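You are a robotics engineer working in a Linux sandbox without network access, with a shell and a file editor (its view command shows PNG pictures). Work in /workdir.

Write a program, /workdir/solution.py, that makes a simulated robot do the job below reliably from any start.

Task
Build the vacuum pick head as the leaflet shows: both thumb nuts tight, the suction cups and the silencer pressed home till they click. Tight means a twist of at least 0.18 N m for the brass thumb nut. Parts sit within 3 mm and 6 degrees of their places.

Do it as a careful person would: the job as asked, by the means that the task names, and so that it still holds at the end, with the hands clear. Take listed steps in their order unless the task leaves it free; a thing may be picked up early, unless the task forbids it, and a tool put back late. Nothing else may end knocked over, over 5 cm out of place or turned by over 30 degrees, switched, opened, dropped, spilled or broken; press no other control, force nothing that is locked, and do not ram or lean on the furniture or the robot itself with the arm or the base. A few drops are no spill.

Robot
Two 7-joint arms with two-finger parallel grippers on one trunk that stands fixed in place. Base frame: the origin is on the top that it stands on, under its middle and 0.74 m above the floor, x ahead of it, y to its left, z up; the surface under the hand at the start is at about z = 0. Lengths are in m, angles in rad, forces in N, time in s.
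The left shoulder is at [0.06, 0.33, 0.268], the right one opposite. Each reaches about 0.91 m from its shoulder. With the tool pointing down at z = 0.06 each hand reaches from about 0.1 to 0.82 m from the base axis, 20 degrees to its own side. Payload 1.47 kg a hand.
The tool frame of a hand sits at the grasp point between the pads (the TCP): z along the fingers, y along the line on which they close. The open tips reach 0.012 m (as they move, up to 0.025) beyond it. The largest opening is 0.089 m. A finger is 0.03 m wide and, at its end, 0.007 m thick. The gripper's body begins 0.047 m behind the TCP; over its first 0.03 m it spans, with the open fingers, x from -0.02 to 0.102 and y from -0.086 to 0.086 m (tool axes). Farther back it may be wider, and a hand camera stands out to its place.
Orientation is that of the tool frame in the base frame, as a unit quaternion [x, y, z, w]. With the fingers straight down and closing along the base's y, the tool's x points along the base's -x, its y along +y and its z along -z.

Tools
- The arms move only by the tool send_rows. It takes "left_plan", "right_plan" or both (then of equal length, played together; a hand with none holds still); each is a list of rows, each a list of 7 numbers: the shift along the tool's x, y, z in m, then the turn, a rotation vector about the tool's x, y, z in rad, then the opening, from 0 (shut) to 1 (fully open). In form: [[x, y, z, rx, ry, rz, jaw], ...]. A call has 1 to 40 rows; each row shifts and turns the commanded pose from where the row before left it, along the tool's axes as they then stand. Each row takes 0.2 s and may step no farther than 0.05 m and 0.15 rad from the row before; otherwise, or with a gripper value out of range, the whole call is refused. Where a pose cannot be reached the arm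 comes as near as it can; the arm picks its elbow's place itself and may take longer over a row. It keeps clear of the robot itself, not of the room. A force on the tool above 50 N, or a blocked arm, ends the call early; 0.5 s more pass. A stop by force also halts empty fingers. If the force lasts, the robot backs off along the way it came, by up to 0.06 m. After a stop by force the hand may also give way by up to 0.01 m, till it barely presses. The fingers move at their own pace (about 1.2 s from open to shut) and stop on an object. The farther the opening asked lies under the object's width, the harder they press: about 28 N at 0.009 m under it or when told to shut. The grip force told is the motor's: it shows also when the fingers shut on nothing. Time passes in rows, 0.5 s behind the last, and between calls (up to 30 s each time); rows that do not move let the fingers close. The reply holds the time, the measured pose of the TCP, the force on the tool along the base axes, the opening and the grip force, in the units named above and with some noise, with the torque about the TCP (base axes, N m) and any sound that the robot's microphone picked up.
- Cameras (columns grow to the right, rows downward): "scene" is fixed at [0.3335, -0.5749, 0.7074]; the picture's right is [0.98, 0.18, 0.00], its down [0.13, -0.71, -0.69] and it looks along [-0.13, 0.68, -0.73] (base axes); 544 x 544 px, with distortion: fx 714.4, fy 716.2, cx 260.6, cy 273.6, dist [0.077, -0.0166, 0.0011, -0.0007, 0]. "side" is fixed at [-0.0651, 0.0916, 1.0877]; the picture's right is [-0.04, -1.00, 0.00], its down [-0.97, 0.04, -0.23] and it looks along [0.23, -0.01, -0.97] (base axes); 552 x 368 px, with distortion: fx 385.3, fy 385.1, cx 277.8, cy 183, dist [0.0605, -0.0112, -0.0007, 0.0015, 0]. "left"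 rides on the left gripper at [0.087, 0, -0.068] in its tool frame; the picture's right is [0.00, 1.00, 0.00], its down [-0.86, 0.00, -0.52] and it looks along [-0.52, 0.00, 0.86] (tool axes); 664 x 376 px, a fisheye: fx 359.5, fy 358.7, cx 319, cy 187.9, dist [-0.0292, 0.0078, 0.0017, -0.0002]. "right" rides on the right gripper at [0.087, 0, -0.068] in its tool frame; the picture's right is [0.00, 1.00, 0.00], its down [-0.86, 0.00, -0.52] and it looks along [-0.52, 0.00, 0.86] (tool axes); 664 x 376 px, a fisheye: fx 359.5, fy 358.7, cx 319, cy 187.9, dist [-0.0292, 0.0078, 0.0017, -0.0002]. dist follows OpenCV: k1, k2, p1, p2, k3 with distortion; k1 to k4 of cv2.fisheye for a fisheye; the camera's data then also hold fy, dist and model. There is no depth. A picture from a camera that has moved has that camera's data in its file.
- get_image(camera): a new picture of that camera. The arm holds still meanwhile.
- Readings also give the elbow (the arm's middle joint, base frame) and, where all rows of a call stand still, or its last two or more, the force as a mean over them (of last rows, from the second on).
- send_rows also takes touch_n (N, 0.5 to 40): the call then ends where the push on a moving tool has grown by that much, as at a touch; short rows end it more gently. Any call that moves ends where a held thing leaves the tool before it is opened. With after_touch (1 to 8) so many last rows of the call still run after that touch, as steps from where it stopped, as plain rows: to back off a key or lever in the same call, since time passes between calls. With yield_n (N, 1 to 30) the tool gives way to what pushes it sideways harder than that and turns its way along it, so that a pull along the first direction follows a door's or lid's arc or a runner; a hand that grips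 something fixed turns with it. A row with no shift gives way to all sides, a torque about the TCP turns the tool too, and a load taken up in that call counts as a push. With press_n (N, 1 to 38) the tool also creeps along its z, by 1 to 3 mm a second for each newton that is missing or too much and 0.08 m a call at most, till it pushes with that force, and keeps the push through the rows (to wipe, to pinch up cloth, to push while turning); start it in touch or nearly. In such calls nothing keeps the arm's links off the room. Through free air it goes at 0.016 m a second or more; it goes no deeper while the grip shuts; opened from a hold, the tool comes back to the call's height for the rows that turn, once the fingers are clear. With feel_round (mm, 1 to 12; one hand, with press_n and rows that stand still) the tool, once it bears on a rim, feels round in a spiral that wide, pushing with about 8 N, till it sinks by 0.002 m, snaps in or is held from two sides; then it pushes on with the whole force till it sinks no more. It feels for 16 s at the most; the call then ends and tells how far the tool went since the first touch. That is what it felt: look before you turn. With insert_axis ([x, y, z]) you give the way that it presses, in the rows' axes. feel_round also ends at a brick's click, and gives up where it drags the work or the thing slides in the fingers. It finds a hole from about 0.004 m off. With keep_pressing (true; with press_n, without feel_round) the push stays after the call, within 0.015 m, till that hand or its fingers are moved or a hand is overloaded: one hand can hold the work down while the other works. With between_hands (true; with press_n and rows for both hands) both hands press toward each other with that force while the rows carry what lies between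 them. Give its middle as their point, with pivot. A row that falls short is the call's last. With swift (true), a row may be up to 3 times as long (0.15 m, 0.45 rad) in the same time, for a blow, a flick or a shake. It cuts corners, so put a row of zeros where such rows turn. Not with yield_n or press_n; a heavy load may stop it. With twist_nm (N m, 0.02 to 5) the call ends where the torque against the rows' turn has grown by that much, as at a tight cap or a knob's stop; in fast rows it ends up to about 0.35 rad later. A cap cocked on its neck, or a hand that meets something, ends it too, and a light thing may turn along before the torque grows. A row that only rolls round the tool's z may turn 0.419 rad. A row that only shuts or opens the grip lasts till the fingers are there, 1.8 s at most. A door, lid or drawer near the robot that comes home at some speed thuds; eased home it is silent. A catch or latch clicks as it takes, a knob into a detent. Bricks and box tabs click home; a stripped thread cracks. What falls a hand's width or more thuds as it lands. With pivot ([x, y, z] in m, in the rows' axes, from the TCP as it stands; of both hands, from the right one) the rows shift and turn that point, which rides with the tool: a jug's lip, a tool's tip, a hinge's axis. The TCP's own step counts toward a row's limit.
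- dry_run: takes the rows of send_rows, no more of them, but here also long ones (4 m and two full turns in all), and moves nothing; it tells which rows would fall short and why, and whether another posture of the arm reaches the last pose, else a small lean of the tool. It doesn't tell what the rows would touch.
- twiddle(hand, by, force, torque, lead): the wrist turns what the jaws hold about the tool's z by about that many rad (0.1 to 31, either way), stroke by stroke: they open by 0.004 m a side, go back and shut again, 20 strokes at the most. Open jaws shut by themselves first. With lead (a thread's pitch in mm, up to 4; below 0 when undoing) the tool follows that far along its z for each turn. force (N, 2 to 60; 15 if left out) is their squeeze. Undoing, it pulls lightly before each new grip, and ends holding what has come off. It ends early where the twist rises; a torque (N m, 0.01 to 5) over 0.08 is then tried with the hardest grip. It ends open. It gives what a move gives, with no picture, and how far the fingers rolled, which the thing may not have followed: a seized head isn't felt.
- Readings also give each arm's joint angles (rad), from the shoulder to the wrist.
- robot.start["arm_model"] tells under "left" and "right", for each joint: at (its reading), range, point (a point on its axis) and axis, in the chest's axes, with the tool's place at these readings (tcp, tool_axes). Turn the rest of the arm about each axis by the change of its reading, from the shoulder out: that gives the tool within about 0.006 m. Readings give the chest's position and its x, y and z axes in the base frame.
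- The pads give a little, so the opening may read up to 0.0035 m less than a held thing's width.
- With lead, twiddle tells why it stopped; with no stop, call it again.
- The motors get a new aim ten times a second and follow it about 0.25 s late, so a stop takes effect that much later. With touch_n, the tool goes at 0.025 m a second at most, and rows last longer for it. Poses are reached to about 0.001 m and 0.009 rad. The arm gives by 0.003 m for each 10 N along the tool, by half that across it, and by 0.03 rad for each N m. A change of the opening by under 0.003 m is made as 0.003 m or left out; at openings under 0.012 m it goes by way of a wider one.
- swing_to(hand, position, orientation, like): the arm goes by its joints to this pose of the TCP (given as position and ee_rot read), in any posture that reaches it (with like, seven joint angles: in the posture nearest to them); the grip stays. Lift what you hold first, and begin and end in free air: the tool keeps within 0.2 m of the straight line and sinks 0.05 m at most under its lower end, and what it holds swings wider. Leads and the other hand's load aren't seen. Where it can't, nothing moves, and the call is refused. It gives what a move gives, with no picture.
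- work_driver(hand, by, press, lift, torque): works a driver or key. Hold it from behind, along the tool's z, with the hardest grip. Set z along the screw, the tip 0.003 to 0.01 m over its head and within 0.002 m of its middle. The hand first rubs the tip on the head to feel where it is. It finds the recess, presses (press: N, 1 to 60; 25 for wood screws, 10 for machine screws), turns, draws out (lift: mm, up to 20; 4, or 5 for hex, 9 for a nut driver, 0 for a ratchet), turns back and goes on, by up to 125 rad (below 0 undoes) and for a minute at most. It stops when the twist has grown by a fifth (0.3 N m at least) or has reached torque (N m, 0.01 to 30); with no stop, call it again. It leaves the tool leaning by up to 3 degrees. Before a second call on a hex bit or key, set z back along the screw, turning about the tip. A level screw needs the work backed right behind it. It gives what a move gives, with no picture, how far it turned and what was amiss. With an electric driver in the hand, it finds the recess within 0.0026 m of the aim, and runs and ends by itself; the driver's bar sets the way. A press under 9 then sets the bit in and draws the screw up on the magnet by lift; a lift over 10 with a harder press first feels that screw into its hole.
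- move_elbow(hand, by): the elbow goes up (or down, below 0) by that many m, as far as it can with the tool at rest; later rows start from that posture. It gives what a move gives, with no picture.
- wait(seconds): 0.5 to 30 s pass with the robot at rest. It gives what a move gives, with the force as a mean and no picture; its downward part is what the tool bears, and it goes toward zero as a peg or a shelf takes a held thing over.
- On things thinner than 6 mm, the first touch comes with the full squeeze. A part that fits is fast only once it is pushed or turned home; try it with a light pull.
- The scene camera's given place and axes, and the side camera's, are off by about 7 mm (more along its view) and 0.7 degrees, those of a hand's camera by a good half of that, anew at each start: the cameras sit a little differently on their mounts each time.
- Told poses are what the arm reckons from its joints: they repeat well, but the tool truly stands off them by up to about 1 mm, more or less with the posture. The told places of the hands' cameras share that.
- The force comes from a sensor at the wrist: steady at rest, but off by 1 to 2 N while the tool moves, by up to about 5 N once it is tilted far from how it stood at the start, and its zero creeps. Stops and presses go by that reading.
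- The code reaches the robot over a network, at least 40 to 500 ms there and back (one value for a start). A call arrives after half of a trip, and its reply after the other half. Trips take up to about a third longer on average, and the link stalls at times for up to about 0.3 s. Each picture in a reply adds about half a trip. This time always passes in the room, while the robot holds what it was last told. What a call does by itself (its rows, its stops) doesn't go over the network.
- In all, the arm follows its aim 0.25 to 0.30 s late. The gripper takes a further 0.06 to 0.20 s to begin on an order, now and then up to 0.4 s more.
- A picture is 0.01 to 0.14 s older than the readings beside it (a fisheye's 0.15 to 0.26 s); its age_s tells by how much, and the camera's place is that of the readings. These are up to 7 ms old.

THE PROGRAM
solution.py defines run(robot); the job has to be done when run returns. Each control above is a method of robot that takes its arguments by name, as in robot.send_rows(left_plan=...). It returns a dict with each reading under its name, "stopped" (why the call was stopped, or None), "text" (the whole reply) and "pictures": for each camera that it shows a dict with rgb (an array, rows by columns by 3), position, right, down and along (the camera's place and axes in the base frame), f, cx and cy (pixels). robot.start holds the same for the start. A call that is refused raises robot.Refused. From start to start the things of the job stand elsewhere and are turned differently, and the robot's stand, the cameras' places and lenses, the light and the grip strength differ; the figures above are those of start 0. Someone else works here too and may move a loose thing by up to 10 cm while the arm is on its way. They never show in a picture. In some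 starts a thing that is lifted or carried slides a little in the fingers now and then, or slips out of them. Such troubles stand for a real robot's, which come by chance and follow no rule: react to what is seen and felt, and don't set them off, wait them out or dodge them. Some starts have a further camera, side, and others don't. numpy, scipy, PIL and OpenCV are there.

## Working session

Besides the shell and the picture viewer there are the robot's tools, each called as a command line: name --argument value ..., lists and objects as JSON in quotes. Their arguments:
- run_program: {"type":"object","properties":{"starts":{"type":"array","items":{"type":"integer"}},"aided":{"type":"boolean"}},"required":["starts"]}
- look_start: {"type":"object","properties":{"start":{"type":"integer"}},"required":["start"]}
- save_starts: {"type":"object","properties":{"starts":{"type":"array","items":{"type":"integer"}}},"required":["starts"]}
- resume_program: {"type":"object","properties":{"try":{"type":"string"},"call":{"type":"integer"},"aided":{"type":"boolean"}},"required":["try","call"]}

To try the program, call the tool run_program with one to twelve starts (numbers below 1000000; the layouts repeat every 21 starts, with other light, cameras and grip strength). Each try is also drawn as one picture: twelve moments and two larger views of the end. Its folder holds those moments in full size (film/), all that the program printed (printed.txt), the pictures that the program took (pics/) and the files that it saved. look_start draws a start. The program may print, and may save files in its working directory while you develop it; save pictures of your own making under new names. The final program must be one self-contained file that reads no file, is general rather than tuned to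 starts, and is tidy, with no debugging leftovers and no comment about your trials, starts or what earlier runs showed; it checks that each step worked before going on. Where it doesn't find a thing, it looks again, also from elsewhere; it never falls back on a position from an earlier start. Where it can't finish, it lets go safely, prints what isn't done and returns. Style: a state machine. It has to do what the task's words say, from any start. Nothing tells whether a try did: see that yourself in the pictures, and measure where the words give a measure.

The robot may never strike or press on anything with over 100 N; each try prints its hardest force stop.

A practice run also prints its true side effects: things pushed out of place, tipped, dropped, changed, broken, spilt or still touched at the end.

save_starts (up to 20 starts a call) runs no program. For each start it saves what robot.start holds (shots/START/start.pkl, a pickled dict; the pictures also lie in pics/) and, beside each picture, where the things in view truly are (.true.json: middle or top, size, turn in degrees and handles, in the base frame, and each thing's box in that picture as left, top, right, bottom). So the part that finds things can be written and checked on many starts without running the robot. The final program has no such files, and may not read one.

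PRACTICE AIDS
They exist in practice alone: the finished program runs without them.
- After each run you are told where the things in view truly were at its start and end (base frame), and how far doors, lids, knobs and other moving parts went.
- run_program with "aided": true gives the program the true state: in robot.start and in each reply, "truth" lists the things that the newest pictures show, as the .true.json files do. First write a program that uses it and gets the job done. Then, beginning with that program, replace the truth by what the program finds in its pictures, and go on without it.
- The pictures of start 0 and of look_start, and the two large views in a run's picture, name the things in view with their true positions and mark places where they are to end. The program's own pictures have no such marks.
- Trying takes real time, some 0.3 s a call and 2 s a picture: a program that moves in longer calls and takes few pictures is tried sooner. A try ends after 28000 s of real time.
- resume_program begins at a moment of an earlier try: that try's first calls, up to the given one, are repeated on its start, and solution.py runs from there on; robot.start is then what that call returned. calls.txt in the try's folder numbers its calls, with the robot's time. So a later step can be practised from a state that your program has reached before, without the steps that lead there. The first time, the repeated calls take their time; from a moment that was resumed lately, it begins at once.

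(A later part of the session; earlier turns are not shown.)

```bash
cd /workdir && sed -n 1,330p dev/c_sight.py
```

```text
# ------------------------------------------------------------------- sight

MOUNT = np.array([[0, -.8559, -.51716, .08657], [1, 0, 0, 0], [0, -.51716, .8559, -.0683], [0, 0, 0, 1]])
TABLE_GREEN = np.array([0.72, 1.0, 0.84])
CHANNELS = {"pale": (1, 0, 0), "dark": (0, -1, 0), "blue": (-.5, -.5, 1), "gold": (1, -.6, -.4)}
COMPASS = circle(0, 1.0, 0.0, 20)[:, :2]
COARSE = 4  # pixels for each cell of a coarse picture


def table_colour(pictures):
    """The table's colour in one camera: the greenest large part of its pictures."""
    pixels = np.vstack([picture["rgb"][::8, ::8].reshape(-1, 3) for picture in pictures]) + 1.0
    pixels = pixels[pixels[:, 1] > np.percentile(pixels[:, 1], 30)]
    greenness = np.log(pixels) @ [-1, 2, -1]
    return np.median(pixels[greenness > 0.8 * np.percentile(greenness, 85)], axis=0)


class View:
    """A hand camera's picture, balanced on the table's green, with what the robot itself hides."""

    def __init__(self, picture, tool, opening, robot_beads, mount, table):
        self.focal = np.array([picture["f"], picture["fy"]])
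        self.centre = np.array([picture["cx"], picture["cy"]])
        self.bend = np.r_[picture["dist"][3::-1], 1.0]
        self.size = np.array(picture["rgb"].shape[1::-1])
        self.tool, self.opening, self.robot_beads = tool, opening, robot_beads
        self.aim(mount)
        self.balance(cv2.GaussianBlur(picture["rgb"].astype(np.float32), (0, 0), 0.7), table)

    def aim(self, mount):
        self.frame = self.tool @ mount
        self.into, self.eye = inverse(self.frame), self.frame[:3, 3]
        cells = [np.arange((COARSE - 1) / 2, size, COARSE) for size in self.size]
        self.coarse_rays = self.rays(np.stack(np.meshgrid(*cells), -1))
        self.cover = np.full(self.size[::-1], np.inf, np.float32)
        fingers = place_beads(self.tool, finger_beads(self.opening))
        for spheres, in_front in ((self.robot_beads, False), (fingers, True)):
            far = np.linalg.norm(spheres[:, :3] - self.eye, axis=1)
            spots, ahead = self.project(spheres[:, :3]), carry(self.into, spheres[:, :3])[:, 2] / far
            for n in np.argsort(-far):
                if ahead[n] > 0.2:
                    radius = self.focal[0] * spheres[n, 3] / far[n] * (1.3 - 0.25 * ahead[n]) + 3
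                    cv2.circle(self.cover, spots[n].round().astype(int), int(radius),
                               0.0 if in_front else far[n] - 0.3 * spheres[n, 3], -1)

    def balance(self, rgb, table):
        """Scale the colours so that the table has its known green, and sort the pixels by colour."""
        coarse = (cv2.resize(rgb, self.coarse_rays.shape[1::-1], interpolation=cv2.INTER_AREA) + 1) / table
        alike = np.linalg.norm(np.log(coarse / coarse[..., 1:2]), axis=-1) < 0.08
        light = np.median(np.r_[coarse[alike, 1], np.ones(200)])
        self.rgb = rgb * np.float32(TABLE_GREEN / table / light)
        red, green, blue = np.moveaxis(cv2.GaussianBlur(self.rgb, (0, 0), 0.7) + np.float32(0.04), -1, 0)
        warm, cold = np.log(red / green / 0.73), np.log(blue / green / 0.845)
        plain = (warm > 0.13) & (warm < 0.65) & (np.abs(cold - 0.1) < 0.35)
        masks = {"table": (warm < 0.11) & (warm > -0.3) & (np.abs(cold) < 0.1) & (green > 0.3),
                 "blue": (cold - warm > 0.55) & (cold > 0.3),
                 "gold": (cold < -0.3) & (warm > 0.0) & (warm < 0.95),
                 "yellow": cold < -0.92,
                 "glare": (warm > 0.2) & (warm < 0.65) & (cold < 0.2) & (red > 1.2),
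                 "red": warm > 0.95,
                 "pale": plain & (red > 0.95),
                 "dark": plain & (green < 0.75)}
        self.masks = {colour: mask.astype(np.uint8) for colour, mask in masks.items()}

    def behind(self, colour):
        """The same view, but with the pixels of a colour taken to hide whatever is there."""
        view = copy.copy(self)
        view.cover = np.where(cv2.dilate(self.masks[colour], disc(2)), np.float32(0), self.cover)
        return view

    def project(self, points):
        seen = carry(self.into, points)
        aside = np.hypot(seen[..., 0], seen[..., 1]) + 1e-12
        angle = np.minimum(np.arctan2(aside, seen[..., 2]), 1.5)
        scale = angle * np.polyval(self.bend, angle ** 2) / aside
        return seen[..., :2] * scale[..., None] * self.focal + self.centre

    def rays(self, spots):
        plane = (spots - self.centre) / self.focal
        angle = bent = np.linalg.norm(plane, axis=-1, keepdims=True)
        for _ in range(4):
            angle = bent / np.polyval(self.bend, angle ** 2)
        return np.concatenate([unit(plane) * np.sin(angle), np.cos(angle)], -1) @ self.frame[:3, :3].T

    def on_level(self, rays, z):
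        return self.eye + rays * (self.eye[2] - z) / np.maximum(-rays[..., 2:], 0.05)

    @staticmethod
    def sample(image, spots, how=cv2.INTER_NEAREST):
        return cv2.remap(image, spots.astype(np.float32), None, how)

    def shows(self, points, solids):
        """Which points lie in the picture, hidden neither by the robot nor by these bodies."""
        spots, far = self.project(points), np.linalg.norm(points - self.eye, axis=-1)
        inside = np.all((spots > 4) & (spots < self.size - 5), axis=-1)
        return (inside & (self.sample(self.cover, spots[None])[0] > far)
                & (solids.depth(self.eye, unit(points - self.eye)) > far - 0.002))

    def outline(self, kind, frame):
        """Points on a kind's edges as they would show here, with outward directions and channels."""
        out, eye = [], carry(inverse(frame), self.eye)
        for rim in kind.rims:
            if rim.side * unit(eye - rim.points[0])[2] < 0.3 * abs(rim.side):
                continue
            shown = dot(eye - rim.points, rim.outward) > 0
            points = rim.points - np.outer(shown, rim.sink * UP)
            spots, ahead, beside = self.project(carry(frame, np.stack(
                [points, points + 1e-4 * rim.along, points + 1e-4 * rim.outward])))
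            normals = unit(ahead - spots)[:, ::-1] * [1, -1]
            out.append((points, normals * np.sign(dot(normals, beside - spots))[:, None], rim.colour))
        for colour, cloud in kind.knobs:
            out.append((cloud[np.argmax(self.project(carry(frame, cloud)) @ COMPASS.T, 0)], COMPASS, colour))
        return (carry(frame, np.vstack([points for points, _, _ in out])),
                np.vstack([normals for _, normals, _ in out]),
                np.vstack([np.tile(CHANNELS[colour], (len(points), 1)) for points, _, colour in out]))

    def edges(self, spots, normals, channels, reach):
        """How far along each normal its channel falls most steeply, in pixels; nan where it doesn't."""
        steps = np.arange(-reach - 1.5, reach + 1.6, 0.5)
        lines, aside = spots[:, None] + steps[:, None] * normals[:, None], normals[:, None, ::-1] * [1, -1]
        colours = sum(self.sample(self.rgb, lines + side * aside, cv2.INTER_LINEAR) for side in (-1, 0, 1))
        profile = dot(colours, channels[:, None]) / 3
        fall = profile[:, :-4] - profile[:, 4:]
        before, here, after, steps = fall[:, :-2], fall[:, 1:-1], fall[:, 2:], steps[3:-3]
        worth = (here >= before) * (here > after) * (here > 0.06) * here * np.exp(-(steps / reach) ** 2)
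        best = np.arange(len(spots)), np.argmax(worth, axis=1)
        nudge = 0.25 * (before - after)[best] / np.minimum((before - 2 * here + after)[best], -1e-6)
        return np.where(worth[best] > 0, steps[best[1]] + nudge, np.nan)

    def stencil(self, cloud, origin=(0, 0), size=None):
        """The outline of a cloud of points, filled, in the picture or in a window of it."""
        image = np.zeros(self.size[::-1] if size is None else size, np.uint8)
        corners = np.round(8 * (self.project(cloud) - origin)).astype(np.int32)
        return cv2.fillConvexPoly(image, cv2.convexHull(corners), 1, shift=3)


@dataclass
class Fit:
    frame: np.ndarray
    quality: float  # share of the edge points in view that lie on an edge of the picture
    shown: float    # share of the edge points that are in view
    count: float    # and their number


def fit(sights, frame, slack, reaches, others, hinge=None, close=1.2):
    """Move a frame till the members' edges in each (view, members) lie on those of the picture.

    It moves along and about the axes of hinge, about as far as slack says for each of the six.
    The shares count for the worse of the hinge's x and y, so that a bar's ends weigh as its sides do.
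    """
    hinge = frame if hinge is None else hinge
    slack, moved, start = np.asarray(slack, float), np.zeros(6), inverse(hinge) @ frame
    for reach in reaches:
        matches = []
        for view, members in sights:
            for n, (kind, place) in enumerate(members):
                points, normals, channels = view.outline(kind, frame @ place)
                shown = view.shows(points, others + Solids([(k, frame @ p) for k, p in members[n + 1:]]))
                spots = view.project(points)
                goals = dot(spots, normals) + view.edges(spots, normals, channels, reach)
                matches.append((view, carry(start @ inverse(frame), points), normals, goals, shown))
        shown = np.concatenate([match[-1] for match in matches])
        if shown.sum() < 5:
            return Fit(frame, 0.0, 0.0, 0.0)
        for _ in range(3):
            slopes, misses = [], []
            for view, local, normals, goals, _ in matches:
                points = carry(pose(moved[:3], moved[3:]), local)
                reached = dot(view.project(carry(hinge, points + 1e-5 * np.eye(4, 3)[:, None])), normals)
                pull = (reached[:3] - reached[3]).T / 1e-5
                slopes.append(np.c_[pull, np.cross(points - moved[:3], pull)])
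                misses.append(goals - reached[3])
            slopes, misses = np.vstack(slopes), np.nan_to_num(np.concatenate(misses), nan=1e3)
            trust = shown / (1 + (misses / (0.3 * reach)) ** 2) ** 2 / max(0.5 * reach, 1.0) ** 2
            weighted = (slopes * slack).T * trust
            moved += slack * np.linalg.solve(weighted @ (slopes * slack) + np.eye(6),
                                             weighted @ misses - moved / np.maximum(slack, 1e-9))
        frame = hinge @ pose(moved[:3], moved[3:]) @ start
    bearing = unit(slopes[:, :2]) ** 2
    return Fit(frame, np.min((shown & (np.abs(misses) < close)) @ bearing / (shown @ bearing + 0.3)),
               np.min(shown @ bearing / bearing.sum(axis=0)) * len(sights), np.min(shown @ bearing))


def fit_held(view, thing):
    """Fit a part between the pads, which leave it free to slide down and to pitch."""
    sideways = 0.0 if thing.kind.round else 1.0
    slack = (.0015, .0005 * sideways, .004, 0, .04, .005 * sideways)
    hinge = shifted(about(2, np.arctan2(-view.tool[0, 1], view.tool[1, 1])), view.tool[:3, 3])

    def best_from(shifts, pitches):
        starts = [hinge @ pose((shift, 0, -drop), (0, pitch, 0)) @ inverse(hinge) @ thing.frame
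                  for shift in shifts for drop in (0, 0.004) for pitch in pitches]
        return max((fit([(view, thing.features())], start, slack, (10, 6, 3, 2), Solids([]), hinge, close=1.8)
                    for start in starts), key=worth)

    def worth(found):
        return found.quality - 15 * min(distance(found.frame, thing.frame), 0.006)

    found = best_from(BARBS if thing.kind is PLATE else [0], [0])
    if found.quality > 0.75 or thing.kind.round:
        return found
    return max(found, best_from([0], rad([4, -4, 8, -8, 14, -14])), key=worth)


def finger_edges(opening):
    """The edges of the dark fingers that their hand's camera sees against the table."""
    y, z = opening / 2 - 0.0001, tip(opening)
    lines = [((.0157, y + .003, z - .0011), (.0157, y + .0055, z - .0011), 4, UP),
             ((.0157, y + .007, z - .003), (.0157, y + .007, z - .015), 6, (0, 1, 0))]
    if opening > 0.045:
        lines += [((-.011, y, z - .00015), (.009, y, z - .00015), 6, (0, -1, 0)),
                  ((-.01445, y, z - .005), (-.01445, y, z - .025), 6, (0, -1, 0))]
    rims = [Rim("dark", np.linspace(a, b, count) * flip, unit(np.subtract(b, a)) * flip, flip * outward)
            for a, b, count, outward in lines for flip in np.array([[1, 1, 1], [1, -1, 1]])]
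    return Kind("fingers", "dark", [], rims)


def calibrate(views):
    """Where a camera truly sits on its hand, from views of the fingers at several openings."""
    sights = []
    for view in views:
        view = copy.copy(view)
        view.tool = np.eye(4)
        view.aim(MOUNT)
        view.cover[:] = np.inf
        sights.append((view, [(finger_edges(view.opening), np.eye(4))]))
    starts = [pose(shift) for shift in itertools.product((-.004, 0, .004), repeat=3)]
    rough = max((fit(sights, start, [.005] * 3 + [0] * 3, (12, 6, 3), Solids([]), MOUNT) for start in starts),
                key=lambda found: found.quality)
    found = fit(sights, rough.frame, [.005] * 3 + [.01] * 3, (4, 2, 2), Solids([]), MOUNT)
    if found.quality < 0.5:
        raise Trouble("the fingers do not show where they should")
    return inverse(found.frame) @ MOUNT


# ------------------------------------------------------- finding flat things

CELL = 0.004
GRID = np.stack(np.meshgrid(np.arange(-0.36, 0.68, CELL), np.arange(-1.0, 1.0, CELL), indexing="ij"), -1)


def from_above(views, z, solids, colours):
    """For each cell of the grid at a height: the share of the views in which it has each colour."""
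    shares, total = np.zeros((len(colours),) + GRID.shape[:2], np.float32), np.zeros(GRID.shape[:2])
    for view in views:
        span = 1.5 * view.eye[2]
        window = tuple(slice(*np.clip((np.array([-span, span]) + at - first) / CELL, 0, 999).astype(int))
                       for at, first in zip(view.eye, GRID[0, 0]))
        points = np.dstack([GRID[window], np.full(total[window].shape, z)])
        spots, far = view.project(points), np.linalg.norm(points - view.eye, axis=-1)
        free = np.isinf(solids.depth(view.eye, view.coarse_rays)).astype(np.uint8)
        weight = view.sample(free, spots / COARSE - 0.4) * (view.sample(view.cover, spots) > far) / far ** 4
        total[window] += weight
        for share, colour in zip(shares, colours):
            share[window] += weight * view.sample(view.masks[colour], spots)
    return dict(zip(colours, shares / np.float32(total + 1e-9))), total > 0


def likely_places(thing, views, solids):
    """The frames at which a thing's coloured rectangles agree best with the views."""
    members = [(kind, place) for kind, place in thing.members() if kind.face]
    face = [(colour, x + place[0, 3], y, half_x, half_y) for kind, place in members
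            for colour, x, y, half_x, half_y in kind.face if kind is thing.kind or colour not in (None, "table")]
    colours = sorted({colour for colour, *_ in face if colour})
    level = 0.007 if thing.kind in (GASKET, PLATE) else 0.0
    shares, seen = from_above(views, level + max(kind.top + place[2, 3] for kind, place in members), solids, colours)
    if not seen.any():
        return []
    window = ndimage.find_objects(seen.astype(int))[0]
    layers = {colour: (share - shares[thing.kind.colour if colour == "table" else "table"])[window]
              for colour, share in shares.items()}
    for colour in {"blue", "gold"} & set(colours):
        layers[colour] = np.minimum(2 * cv2.dilate(shares[colour][window], np.ones((3, 3))), 1)
    span = int(max(np.hypot(abs(x) + half_x, abs(y) + half_y) for _, x, y, half_x, half_y in face) / CELL) + 1
    cells = np.dstack(np.mgrid[-span:span + 1, -span:span + 1]) * CELL
    yaws = rad(np.arange(0, 360 if thing.kind in (MANIFOLD, EASEL) else 180, 5))
    scores = []
    for yaw in yaws:
        local, paint = cells @ about(2, yaw)[:2, :2], np.full(cells.shape[:2], -1)
        for colour, x, y, half_x, half_y in face:
            inside = np.all(np.abs(local - [x, y]) <= [half_x, half_y], axis=-1)
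            paint[inside] = colours.index(colour) if colour else -1
        kernels = [(colour, np.float32(paint == n)) for n, colour in enumerate(colours) if n in paint]
        scores.append(sum(cv2.filter2D(layers[colour], -1, kernel / kernel.sum(), borderType=cv2.BORDER_CONSTANT)
                          for colour, kernel in kernels) / len(kernels))
    best, turn = np.max(scores, axis=0), np.argmax(scores, axis=0)
    out = []
    while len(out) < (14 if thing.kind is EASEL else 4) and best.max() > 0.25:
        cell = np.unravel_index(np.argmax(best), best.shape)
        out.append(flat(*GRID[window][cell], yaws[turn[cell]], level))
        best[np.linalg.norm(GRID[window] - GRID[window][cell], axis=-1) < 0.03] = -1
    return out


def fit_flat(thing, frame, views, others, reaches):
    """Fit a flat thing; one that may lie aslant is laid level if it nearly is."""
    sights, close = [(view, thing.features()) for view in views], 1.7 if len(views) == 1 else 2.2
    if thing.kind in (GASKET, PLATE) or (thing.kind is FILTER and frame[2, 3] > 0.004):
        found = fit(sights, frame, (.01, .01, .008, .25, .06, .06), reaches, others, close=close)
        level = min((0.0, REST.top), key=lambda z: abs(z - found.frame[2, 3]))
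        if abs(found.frame[2, 3] - level) > 0.003 or found.frame[2, 2] < np.cos(0.05):
            return found
        frame, reaches = flat(*found.frame[:2, 3], yaw_of(found.frame), level), reaches[-2:]
    elif frame[2, 2] > np.cos(0.05):
        frame = flat(*frame[:2, 3], yaw_of(frame), frame[2, 3] * (frame[2, 3] > 0.004))
    return fit(sights, frame, (.01, .01, .0005, .002, .002, .06), reaches, others, close=close)


# ------------------------------------------------------- finding round parts

ROUND_KINDS = {"gold": (NUT, SILENCER), "blue": (CUP,)}
ATTITUDES = [(0, 0.0)] + [(1, yaw) for yaw in rad(np.arange(0, 180, 20))]


def knob_stencil(view, members, colour):
    out = np.zeros(view.size[::-1], np.uint8)
    for kind, frame in members:
        for cloud in (cloud for knob_colour, cloud in kind.knobs if knob_colour == colour):
            out |= view.stencil(carry(frame, cloud))
    return out


def disc(radius):
    return cv2.getStructuringElement(cv2.MORPH_ELLIPSE, (2 * radius + 1,) * 2)


def filled(mask, filling):
    """A mask with the bays and holes of its blobs closed, as far as they are of a filling."""
```

```bash
cd /workdir && sed -n 331,590p dev/c_sight.py
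```

```text
    hulls = np.zeros_like(mask)
    for outline in cv2.findContours(mask, cv2.RETR_EXTERNAL, cv2.CHAIN_APPROX_SIMPLE)[0]:
        hull = cv2.convexHull(outline)
        if cv2.contourArea(outline) > 0.4 * cv2.contourArea(hull):
            cv2.fillConvexPoly(hulls, hull, 1)
    return mask | (hulls & filling)


def best_round(view, kind, spot, coloured, plain, members):
    """The part of a kind that best covers the coloured pixels at a spot and spares the plain ones.

    It may stand or lie, on the table or on a member. With it come its score and the shares of both that it covers.
    """
    ray, solids = view.rays(spot), Solids(members)
    reach = int(0.026 * view.focal[0] / np.linalg.norm(view.on_level(ray, 0.02) - view.eye)) + 3
    window = spot + np.dstack(np.meshgrid(*[np.arange(-2 * reach, 2 * reach + 1)] * 2))
    depth = np.minimum(solids.depth(view.eye, view.rays(window)), view.sample(view.cover, window))
    coloured, plain, yellow = (view.sample(mask, window) for mask in (coloured, plain, view.masks["yellow"]))
    signs = coloured - np.float32(plain)
    yellow = yellow[2 * reach - 2:2 * reach + 3, 2 * reach - 2:2 * reach + 3].mean()
    supports = [(0.0, None)] + [(frame[2, 3] + kind.top, Solids([(kind, frame)])) for kind, frame in members]
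    best = (0.0, None, 0.0, 1.0)
    for level, support in supports:
        if support and (level > 0.045 or support.distance(view.on_level(ray, level + 0.01)) > 0.025):
            continue
        shown = signs * (depth > np.linalg.norm(view.on_level(ray, level + 0.012) - view.eye) - 0.004)
        for quarters, yaw in ATTITUDES:
            place = about(2, yaw) @ resting(kind, quarters)
            cloud = carry(place, kind.knobs[0][1])
            centre = cloud.mean(axis=0)
            inner = view.stencil(cloud - centre + view.on_level(ray, level + centre[2]),
                                 spot - reach, (2 * reach + 1,) * 2)
            near, wide = cv2.dilate(inner, disc(1)), cv2.dilate(inner, disc(3))
            scores = (cv2.matchTemplate(np.maximum(shown, 0), np.float32(0.5 * inner + near - 0.5 * wide), cv2.TM_CCORR)
                      + cv2.matchTemplate(np.minimum(shown, 0), np.float32(inner), cv2.TM_CCORR))
            _, score, _, (column, row) = cv2.minMaxLoc(scores)
            score *= (1 - quarters * (0.25 if kind is NUT else 0.07)) * (0.96 if support else 1.0)
            score *= 1 - 0.3 * abs(yellow - (kind is SILENCER))
            foot = view.on_level(view.rays(spot + [column - reach, row - reach]), level + centre[2]) - centre
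            thing = Thing(kind, shifted(place, foot))
            if (score > best[0] and solids.distance(thing.middle) > 0.003
                    and (not support or support.distance(foot) < 0.002)):
                covered = shown[row:row + 2 * reach + 1, column:column + 2 * reach + 1][inner > 0]
                best = (score, thing, np.mean(covered > 0), np.mean(covered < 0))
    return best


def round_parts(view, colour, mask, members):
    """The loose round parts that show in a colour's mask, besides the known members."""
    known = cv2.dilate(knob_stencil(view, members, colour), disc(2))
    plain = 1 - cv2.dilate(view.masks["gold"] | view.masks["blue"] | mask, disc(1))
    coloured, found = mask * (1 - known), []
    untried = cv2.morphologyEx(coloured, cv2.MORPH_CLOSE, disc(1))
    for _ in range(14):
        _, thickness, _, spot = cv2.minMaxLoc(cv2.distanceTransform(untried, cv2.DIST_L2, 3))
        if thickness < 2.5:
            break
        cv2.circle(untried, spot, int(2 * thickness), 0, -1)
        guesses = [best_round(view, kind, np.array(spot, float), coloured, plain, members) for kind in ROUND_KINDS[colour]]
        for _, thing, covered, bare in sorted(guesses, key=lambda guess: -guess[0]):
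            if covered < 0.35 or bare > 0.25 * covered:
                continue
            thing.frame = turned_over(view, thing) if looks_reversed(view, thing) else thing.frame
            edges = fit([(view, thing.members())], thing.frame, (.003, .003, 0, 0, 0, .3 * attitude(thing)), (4, 2),
                        Solids(members), stance(thing), close=1.5)
            if edges.quality > 0.3:
                thing.frame, thing.fresh = edges.frame, True
                thing.seen_from = np.linalg.norm(thing.middle - view.eye) / min(covered + bare + 0.15, 1.0) ** 2
                found.append(thing)
                members = members + thing.placed()
                used = cv2.dilate(knob_stencil(view, thing.placed(), colour), disc(2)) > 0
                coloured[used] = untried[used] = 0
                break
    return found


def turned_over(view, thing):
    """A round part's frame if its ends are the other way about, with the same outline in a view."""
    middle = thing.kind.knobs[0][1][:, 2]
    middle = (middle.min() + middle.max()) / 2
    turned = Thing(thing.kind, thing.frame @ lifted(middle) @ about(0, np.pi) @ lifted(-middle))
    ray = thing.middle - view.eye
    return shifted(turned.frame, ray * (thing.middle[2] - turned.middle[2]) / min(ray[2], -0.02))


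def looks_reversed(view, thing):
    """Whether a near view shows a cup's socket, a nut's washer or a silencer's stem at the other end."""
    def mean(image, frame, radius, z):
        spots = view.project(carry(frame, circle(0, radius, z)))
        return view.sample(image, spots[None], cv2.INTER_LINEAR)[0].astype(float).mean(axis=0)

    kind, frames = thing.kind, (thing.frame, turned_over(view, thing))
    facing = unit(view.eye - thing.middle) @ thing.frame[:3, 2]
    if np.linalg.norm(thing.middle - view.eye) > (0.4 if kind is NUT else 0.3):
        return False
    if kind is SILENCER or abs(facing) < 0.4:
        here, there = (mean(view.masks["table"], frame, .002, .002 if kind is NUT else .005) for frame in frames)
        return kind is not CUP and attitude(thing) == 1 and here > there + 0.3
    foot_first = frames[int(facing > 0)]
    if not view.shows(carry(foot_first, circle(0, .005, 0)), Solids([])).all():
        return False
    if kind is CUP:
        shade = mean(view.rgb, foot_first, .001, 0)[2] / mean(view.rgb, foot_first, .005, 0)[2]
        return shade < 0.7 if facing > 0 else shade > 0.9
    washer, wheel = (np.log(mean(view.rgb, foot_first, *ring) + 0.05) @ (1, 0, -1) for ring in ((.006, 0), (.011, .005)))
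    return washer < 0.4 * wheel if facing > 0 else washer > 0.7 * wheel


# ------------------------------------------------------------ what is known

class World:
    """Where the table and the things on it were last seen."""

    def __init__(self, views):
        self.things, self.lost_at = [], {}
        shares, _ = from_above(views, 0.0, Solids([]), ["table"])
        green = ndimage.binary_opening(shares["table"] > 0.6, iterations=3)
        labels, _ = ndimage.label(green)
        sizes = np.bincount(labels[green])
        self.edges = ConvexHull(GRID[green & (sizes[labels] > 0.15 * sizes.max())]).equations
        self.missing = [Thing(kind, np.eye(4)) for kind in FLAT_KINDS]
        for thing in list(self.missing):
            self.search(thing, views, Solids.of(self.things))
        for view in views:
            self.note_round_parts(view, [])

    def of_kind(self, *kinds):
        return [thing for thing in self.things if thing.kind in kinds]

    def without(self, *things):
        return [thing for thing in self.things if thing not in things]

    def loose(self, *besides):
        """The parts other than the manifold."""
        return [thing for thing in self.without(*besides) if thing.kind in PARTS[1:]]

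    def inland(self, points):
        """How far points lie inside the table's edges."""
        return -np.max(points[..., :2] @ self.edges[:, :2].T + self.edges[:, 2], axis=-1)

    def lose(self, thing):
        """Note that a thing is not where its frame says."""
        self.things, self.lost_at[thing.kind] = self.without(thing), thing.middle * [1, 1, 0]
        if not thing.kind.round:
            self.missing.append(thing)

    def note(self, thing, frame, distance):
        thing.frame, thing.seen_from, thing.fresh = frame, distance, True
        self.things = self.without(thing) + [thing]
        self.missing = [other for other in self.missing if other is not thing]

    def look(self, view, held, seat=None):
        """Bring all this up to date with a view; held is a list of what the hand carries.

        The part on the seat that is being worked on is measured too: a flat one by itself,
        before it can mislead the manifold's fit, and a round one by that fit.
        """
        for thing in self.things:
            thing.fresh = False
        if seat and not seat.kind.round:
            self.check_seat(view, seat)
        for thing in self.of_kind(*FLAT_KINDS):
            self.track(thing, view, Solids.of(self.without(thing) + held))
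        for thing in list(self.missing):
            self.search(thing, [view], Solids.of(self.things + held))
        if seat and seat.kind.round:
            self.check_seat(view, seat)
        self.note_round_parts(view, held)

    def track(self, thing, view, others):
        """Fit a flat thing where it was; if it has been moved, look for it all over the view."""
        spheres = place_beads(thing.frame, thing.beads())
        skin = spheres[:, :3] + spheres[:, 3:] * UP
        skin, far = skin[view.shows(skin, others)], np.linalg.norm(thing.middle - view.eye)
        if len(skin) < 0.08 * len(spheres) or far > 0.5:
            return
        found = fit_flat(thing, thing.frame, [view], others, (10, 6, 3, 2))
        if found.quality < 0.7 and far < 0.3:
            found = max([found] + [fit_flat(thing, thing.frame @ flat(*step), [view], others, (7, 3, 2))
                                   for step in 0.006 * COMPASS[::3]], key=lambda found: found.quality)
        if found.quality > 0.6 and found.count > 4:
            if far < max(0.3, thing.seen_from) or distance(found.frame, thing.frame) > 0.012 * far:
                self.note(thing, found.frame, far)
        elif len(skin) < 0.25 * len(spheres):
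            return
        elif view.sample(view.masks["table"], view.project(skin)[None]).mean() > 0.6:
            self.lose(thing)
        elif far < 0.3:
            self.search(thing, [view], others)

    def search(self, thing, views, others):
        """Look for a flat thing all over some views, and note it if it is there."""
        fits = [fit_flat(thing, frame, views, others, (12, 8, 4, 3))
                for frame in likely_places(thing, views, others)]
        fits = [found for found in fits if found.shown > 0.2 and others.distance(
            carry(found.frame, (0, 0, thing.kind.top)), 0.01) > -0.001 and self.inland(found.frame[:3, 3]) > -0.2]
        best = max(fits, key=lambda found: found.quality, default=None)
        if best and best.quality > 0.55:
            self.note(thing, best.frame, 2 * min(np.linalg.norm(best.frame[:3, 3] - view.eye) for view in views))

    def note_round_parts(self, view, held):
        """Keep the round parts that are hidden here or known better, and find all others anew."""
        solids = Solids.of([thing for thing in self.things if not thing.kind.round] + held)
        ground, depth = view.on_level(view.coarse_rays, 0.012), solids.depth(view.eye, view.coarse_rays)
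        far = np.linalg.norm(ground - view.eye, axis=-1)
        area, open_table = (cv2.resize(np.uint8(cells), view.size, interpolation=cv2.INTER_NEAREST) for cells in (
            (self.inland(ground) > -0.015) & (far < 0.7) & (depth > 0.7 * far),
            ndimage.binary_erosion(np.isinf(depth), iterations=2, border_value=1)))
        glare = view.masks["glare"] * open_table * np.isinf(view.cover)
        masks = {"gold": filled(view.masks["gold"] | glare, 1 - view.masks["table"]), "blue": view.masks["blue"]}
        doubtful = []
        for thing in self.of_kind(NUT, SILENCER, CUP):
            far = np.linalg.norm(thing.middle - view.eye)
            skin = carry(thing.frame, thing.kind.knobs[0][1])
            if far < 0.65 and view.shows(skin + 0.012 * unit(view.eye - skin), solids).mean() > 0.8:
                inside = knob_stencil(view, thing.placed(), thing.kind.colour) > 0
                if masks[thing.kind.colour][inside].mean() < 0.3 or view.masks["table"][inside].mean() > 0.3:
                    self.lose(thing)
                elif far < max(1.2 * thing.seen_from, 0.3):
                    self.things.remove(thing)
                    doubtful.append(thing)
        for colour, mask in masks.items():
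            members = [member for thing in self.things + held for member in thing.placed()]
            sight = view.behind("blue") if colour == "gold" else view
            found = round_parts(sight, colour, mask * area, members)
            for old in (thing for thing in doubtful if thing.kind.colour == colour):
                rivals = [new for new in found if new.fresh and np.linalg.norm(old.middle - new.middle) < 0.025]
                if all(new.seen_from > max(1.2 * old.seen_from, 0.3) for new in rivals):
                    found = [new for new in found if new not in rivals] + [old]
                for new in rivals:
                    if new.kind is old.kind and np.linalg.norm(old.middle - new.middle) < 0.009 \
                            and new.frame[:3, 2] @ old.frame[:3, 2] < -0.7:
                        new.frame = turned_over(view, new)
            for thing in found:
                if thing.fresh and looks_reversed(sight, thing):
                    thing.frame = turned_over(view, thing)
            self.things += found

    def check_seat(self, view, seat):
        """Measure how the part on a seat stands, or strike it off if it is not there."""
        manifold = next((thing for thing in self.things if seat in thing.fitted), None)
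        if not manifold or np.linalg.norm(carry(manifold.frame, seat.place[:3, 3]) - view.eye) > 0.25:
            return
        kind, before = seat.kind, manifold.fitted.pop(seat)
        places, slack = [before, seat.place], (.001, .001, .005, 0, 0, 0)
        if not kind.round:
            places += [lifted(rise) @ seat.place @ about(1, side * rise / 0.097)
                       for rise in (0.005, 0.011) for side in (1, -1)]
            slack = (.004, .004, .005, 0, .03, .02)
        found = max((fit([(view, [(kind, np.eye(4))])], manifold.frame @ place, slack, (10, 5, 3, 2),
                         Solids.of(self.things)) for place in places), key=lambda found: found.quality)
        place = inverse(manifold.frame) @ found.frame
        if found.shown < 0.2 or (kind.round and not manifold.fresh):
            manifold.fitted[seat] = before
        elif found.quality > 0.4 and np.hypot(place[0, 3] - seat.x, place[1, 3]) < (0.003 if kind.round else 0.008):
            manifold.fitted[seat] = lifted(place[2, 3], seat.x) @ about(1, -np.arcsin(place[2, 0]))
        elif not kind.round:
            self.things.append(Thing(kind, found.frame))
```

```bash
cd /workdir && sed -n 1,280p dev/d_plan.py
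```

```text
# ------------------------------------------------------------ planning ways

FIXED_BEADS = np.vstack([POST_BEADS, base_beads("left"), base_beads("right")])
COLUMNS = [Thing(COLUMN, flat(*base_of(hand))) for hand in HANDS]
NO_LOAD = np.zeros((0, 4))
ROOMY, HIGH = 0.02, 0.33


def parked(hand):
    return around_base(hand, 0.38, rad(-130), 0.4)


def arm_beads(hand, joints):
    """Spheres that cover an arm and its hand."""
    tool, links = arm_at(hand, joints)
    return np.vstack([links, place_beads(tool, BODY_BEADS), place_beads(tool, finger_beads(WIDEST / 2))])


class Space:
    """What one arm has to keep clear of: the table, some things and the rest of the robot."""

    def __init__(self, hand, things, other_joints):
        self.hand, self.solids = hand, Solids.of(things + COLUMNS)
        robot = np.vstack([FIXED_BEADS, arm_beads(OTHER[hand], other_joints) + [0, 0, 0, 0.012]])
        self.tree, self.radii = cKDTree(robot[:, :3]), np.r_[robot[:, 3], 0]

    def room(self, points, enough):
        """Distance of points from the things and from the rest of the robot."""
        far, index = self.tree.query(points, 2, distance_upper_bound=enough + 0.05)
        return np.minimum(self.solids.distance(points, enough), np.min(far - self.radii[index], axis=-1))

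    def gap(self, joints, opening, load=NO_LOAD, low=False):
        """The room to spare for each set of joint angles; with low, the fingers may be at the table."""
        tools, links = arm_at(self.hand, joints)
        groups = [(place_beads(tools, np.vstack([finger_beads(opening), load])), 0.001, 0.004),
                  (place_beads(tools, BODY_BEADS), 0.007, 0.015), (links[:, BEAD_LINK > 2], 0.022, 0.022)]
        gaps = [np.full(len(tools), ROOMY)]
        for spheres, from_things, from_robot in groups:
            centres, radii = spheres[..., :3], spheres[..., 3]
            enough = radii.max() + from_things + ROOMY
            gaps.append(np.min(self.solids.distance(centres, enough) - radii, axis=1) - from_things)
            far, index = self.tree.query(centres, 2, distance_upper_bound=enough + 0.05)
            gaps.append(np.min(np.min(far - self.radii[index], axis=2) - radii, axis=1) - from_robot)
            if not low or spheres is not groups[0][0]:
                gaps.append(np.min(centres[..., 2] - radii, axis=1) - from_things)
        ends = groups[0][0][:, ::4] + [0, 0, 0, 0.013]
        front = np.concatenate([ends, groups[1][0], links[:, BEAD_LINK == 6]], axis=1)[:, :, None]
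        back = links[:, None, np.isin(BEAD_LINK, (1, 2))]
        apart = np.linalg.norm(front[..., :3] - back[..., :3], axis=-1) - front[..., 3] - back[..., 3]
        return np.min(gaps + [apart.min(axis=(1, 2)) - 0.015], axis=0)

    def free(self, start, end, opening, load, margin):
        """Whether a swing keeps its distance; near its ends it need be no roomier than they are."""
        count = int(np.abs(end - start).max() / 0.06) + 3
        way = np.linspace(start, end, count)
        gaps = self.gap(way, opening, load)
        steps = np.linalg.norm(np.diff(arm_at(self.hand, way)[0][:, :3, 3], axis=0), axis=1)
        gone = np.r_[0, np.cumsum(steps)]
        needed = np.minimum(gaps[0] + 0.1 * gone, max(gaps[-1], 0) + 0.1 * (gone[-1] - gone))
        return np.all(gaps >= np.minimum(needed, margin) - 0.002)

    def route(self, start, goal, opening, load=NO_LOAD):
        """The quickest chain of swings from joint angles to a tool pose, as joint angles; a load is kept low."""
        stops = []
        for tool in (arm_at(self.hand, start)[0], goal):
            outward = np.r_[tool[:2, 3] - base_of(self.hand), 0]
            inward = unit(outward) * np.clip(np.linalg.norm(outward), 0.3, 0.45) - outward
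            stops += [shifted(tool, pull * inward + max(rise, 0) * UP)
                      for pull, rise in ((0, 0.07), (1, 0.07), (0, HIGH - tool[2, 3]), (1, HIGH - tool[2, 3]))]
        for heading in rad([-100, -50, 0, 45, 85]):
            stops += [around_base(self.hand, 0.33, heading, HIGH)]
            stops += [around_base(self.hand, radius, heading, 0.15) @ about(2, turn)
                      for radius, turn in ((0.33, 0), (0.22, np.pi / 2), (0.22, -np.pi / 2)) if len(load)]
        joints, room = posture(self.hand, np.array([goal] + stops))
        nodes = np.vstack([joints[0], start, joints[1:][room[1:] > 0]])
        falls = 10 * bool(len(load)) * np.maximum(arm_at(self.hand, nodes)[0][:, 2, 3] - 0.15, 0)
        for margin in (ROOMY, 0.01, 0.003):
            queue, done = [(0.0, 0.0, [1])], set()
            while queue:
                _, spent, chain = heapq.heappop(queue)
                last = chain[-1]
                if last in done or (done and not self.free(nodes[chain[-2]], nodes[last], opening, load, margin)):
                    continue
                if last == 0:
                    return [piece for a, b in zip(chain, chain[1:]) for piece in self.pieces(nodes[a], nodes[b])]
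                done.add(last)
                for n in set(range(len(nodes))) - done:
                    cost = spent + 1 + falls[n] + np.abs(nodes[n] - nodes[last]).max()
                    heapq.heappush(queue, (cost + np.abs(nodes[n] - nodes[0]).max() + (n > 0), cost, chain + [n]))
        raise Trouble("there is no free way for the arm")

    def pieces(self, start, end):
        """A swing, halved till each piece stays near its straight line."""
        points = arm_at(self.hand, np.linspace(start, end, 13))[0][:, :3, 3]
        bulge = np.linalg.norm(points - np.linspace(points[0], points[-1], 13), axis=1).max()
        if bulge < 0.16 and points[:, 2].min() > min(points[0, 2], points[-1, 2]) - 0.035:
            return [end]
        return self.pieces(start, (start + end) / 2) + self.pieces((start + end) / 2, end)


# --------------------------------------------------------- planning errands

YAWS = rad(np.arange(0, 360, 15))
HALF_TURNS = about(2, [0, np.pi])
LEANS = rad([0, 15, -15, 30, -30, 45, 60])
RISE, BACK = 0.045, 0.04  # the hand hovers so far above its work, and so far back along the fingers
LIFT = 0.02               # a part leaves and meets the table straight up and down over this height
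SKIM = 0.004              # and is drawn out from under something at this one
NEAR = 0.03               # parts nearer to each other than this may hinder the fingers
PLAY = 0.016              # the open fingers stand so much wider than a part
SHIFTS = {FILTER: [0.028], GASKET: [0.028, 0.055, 0.095], PLATE: [0.012]}  # of grasps from the middle
NUT_TIP = 7 / 6           # quarter turns from upright at which an overturned nut drops onto its rim
SPOTS = np.dstack(np.mgrid[-0.1:0.62:0.02, -0.84:0.85:0.02, 0:1][:, :, :, 0]).reshape(-1, 3)


def withdrawn(tool, rise=RISE, back=BACK):
    return shifted(tool @ lifted(-back), rise * UP)


def alike(one, other):
    """Whether two tool poses are so near that what was seen from one holds for the other."""
    change = inverse(one) @ other
    return np.linalg.norm(change[:3, 3]) < 0.03 and np.linalg.norm(turn_of(change)) < 0.4


def lowest_corner(tool, width):
    """Height of the lowest corner of fingers that are shut on a width."""
    x, y, z, height = np.moveaxis(tool[..., 2, :], -1, 0)
    return height + tip(width) * z - HALF_FINGER * abs(x) - (width / 2 + 0.007) * abs(y)


def above(tool, width, level):
    """A tool pose, raised if need be till fingers that are shut on a width are above a level."""
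    return shifted(tool, np.maximum(level - lowest_corner(tool, width), 0)[..., None] * UP)


def grasp(kind, lean, x, level):
    """The tool's pose over a stance, with the fingers' lowest corner at x and at a level."""
    return tool_at((x, 0, level), 0, lean) @ pose((np.copysign(HALF_FINGER, lean), 0, -tip(kind.width)))


def tipping_grasp(kind):
    """The grasp on a lying part with which its far end can be stood on the table."""
    return grasp(kind, rad(60), kind.top / 2 - 0.0165, 0.001)


def centred_grasp(kind, lean, shift, level, waist):
    rise, slope = max(waist - level, 0.002), np.tan(abs(lean)) + 1e-9
    ahead = min(rise / slope, 2 * HALF_FINGER / np.cos(lean) - rise * slope)
    return grasp(kind, lean, shift - np.copysign(1, lean) * (ahead - rise * slope) / 2, level)


def upright_grasp(kind):
    return centred_grasp(kind, 0.0, 0.0, max(kind.levels[0], 0.0), kind.waist)


def grasps(thing):
    """The ways to take a thing, the best first: a cost, an opening and the tool's pose over its stance."""
    kind, quarters = thing.kind, attitude(thing) * thing.kind.round
    levels, waist = ([0.001], kind.width / 2) if quarters == 1 else (kind.levels, kind.waist)
    levels = levels[:1] if quarters else levels
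    shifts = [0] + [side * shift for shift in SHIFTS.get(kind, []) for side in (1, -1)]
    out = [(2 * abs(lean) + 0.4 * n + 15 * abs(shift), centred_grasp(kind, lean, shift, level, waist))
           for lean in LEANS for n, level in enumerate(levels) for shift in shifts]
    if quarters == 1 or (quarters and kind is not NUT):
        out.append((0.0, resting(kind, quarters) @ inverse(resting(kind, 1)) @ tipping_grasp(kind)))
    return sorted(((cost + toll, kind.width + play, tool) for cost, tool in out
                   for toll, play in ((0, PLAY), (0.6, 0.007))), key=lambda way: way[0])


def spins_of(kind):
    return about(2, YAWS) if kind.round else HALF_TURNS


def frames_at(points, yaws):
    return shifted(np.tile(about(2, yaws), (len(points), 1, 1)), np.repeat(points, len(yaws), axis=0))


def apart(thing, other):
    spheres = place_beads(other.frame, other.beads())
    return np.min(Solids.of([thing]).distance(spheres[:, :3]) - spheres[:, 3])


def escape(thing):
    """The shift that brings a thing out from under the bulge of an arm's base."""
    spheres = place_beads(thing.frame, thing.beads())
    away = spheres[:, :2] - base_of("left" if thing.middle[1] > 0 else "right")
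    lacking = COLUMN.width / 2 + 0.012 + spheres[:, 3] - np.linalg.norm(away, axis=1)
    return np.r_[unit(away[np.argmax(lacking)]) * max(lacking.max(), 0), 0]


def spread(frames, costs, count, step):
    """The indices of the cheapest frames that differ from each other."""
    costs, out = np.array(costs, float), []
    while len(out) < count and np.isfinite(costs).any():
        out.append(np.argmin(costs))
        unlike = (frames - frames[out[-1]])[:, :2] * [0.1, 0, 0, 1]
        costs[np.linalg.norm(unlike, axis=(1, 2)) < step] = np.inf
    return out


@dataclass
class Errand:
    """One part to be taken by one hand to its seat or, with no seat, to a free spot."""
    hand: str
    thing: Thing
    opening: float
    pick: np.ndarray            # the tool's pose as it grips
    hold: np.ndarray            # the part's frame in the tool's; None if it is dragged under the shut fingers
    target: np.ndarray = None   # the part's frame where it is left
    seat: Seat = None
    cost: float = 0.0

    @property
    def place(self):
        return self.target @ inverse(self.hold)


class Planner:
    """Chooses errands and places to look from, by what is known of the table."""

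    def __init__(self, world, arm):
        self.world, self.arm = world, arm
        self.failures = []  # hands and tool poses that have let it down
        self.tried = []     # spots on which parts have been left on the way to the present seat
        self.daring = 0.0   # by how much the safety margins may be cut where nothing else will do
        self.bed = None     # the manifold's frame, once that has been found fit for the work

    def space(self, hand, things):
        walls = [Thing(WALL, flat(easel.middle[0] + np.copysign(0.135, easel.middle[0]), 0))
                 for easel in self.world.of_kind(EASEL)]
        return Space(hand, things + walls, posture(OTHER[hand], parked(OTHER[hand]))[0])

    def toll(self, space, way, opening, load=NO_LOAD):
        """What it costs to bring the hand to each of some poses, the first stack of a way; inf if it can't."""
        tools = way[0]
        costs, snug = np.zeros(len(tools)), np.zeros(len(tools))
        for stage in way:
            live = np.flatnonzero(np.isfinite(costs))
            joints, room = posture(space.hand, stage[live])
            costs[live[room <= 0]] = np.inf
            live, joints, room = live[room > 0], joints[room > 0], room[room > 0]
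            if not len(live):
                return costs
            gap = space.gap(joints, opening, load, low=True)
            snug[live] = np.max([snug[live], 1.5 - 375 * gap, 0.3 - 20 * gap, 1 - 8 * room], axis=0)
            costs[live[gap < -self.daring]] = np.inf
        if space.hand == self.arm.hand:
            costs[live] += 0.2 * np.minimum(np.abs(joints - self.arm.joints).max(axis=1) ** 0.5 * 2, 4)
        else:
            costs += 1.5
        for hand, failed in self.failures:
            unlike = np.linalg.norm((tools - failed)[:, :3] * [0.07, 0, 0.07, 1], axis=(1, 2))
            costs += 3.0 * (hand == space.hand) * np.maximum(1 - unlike / 0.06, 0)
        overhang = -self.world.inland(place_beads(tools, BODY_BEADS)).min(axis=1)
        return costs + snug + 20 * np.maximum(overhang, 0)

    def work_toll(self, space, tools, kind, opening, seat=None, slide=0.0):
        """The same for poses in which the fingers take or leave a part, on a seat or elsewhere."""
        costs, live = np.full(len(tools), np.inf), lowest_corner(tools, kind.width) > -0.002
        if seat:
            tools = above(tools, kind.width, MANIFOLD.top + 0.002)
            live &= lean_of(tools) < (0.06 if kind is NUT else 0.6)
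        if live.any():
            tools, rise = tools[live], RISE if seat else LIFT
            way = [withdrawn(tools, 0, back) for back in (0, BACK / 2, BACK)]
            way += [shifted(tools, slide + rise * UP), withdrawn(tools)]
            costs[live] = self.toll(space, way, opening, finger_beads(kind.width))
        return costs

    def picks(self, thing, hand, opening, over):
        """Errands that take a thing in one grasp: the best, or one for each hold that comes of it."""
        spins = HALF_TURNS if attitude(thing) == 1 else spins_of(thing.kind)
        tools = above(stance(thing) @ spins @ over, thing.kind.width, 0.0003)
        holds = inverse(tools) @ (thing.frame if spins is HALF_TURNS else
                                  stance(thing) @ spins @ resting(thing.kind, attitude(thing)))
        if (Solids([(thing.kind, holds[0])]).distance(BODY_BEADS[:, :3]) - BODY_BEADS[:, 3]).min() < 0.004:
            return []
```

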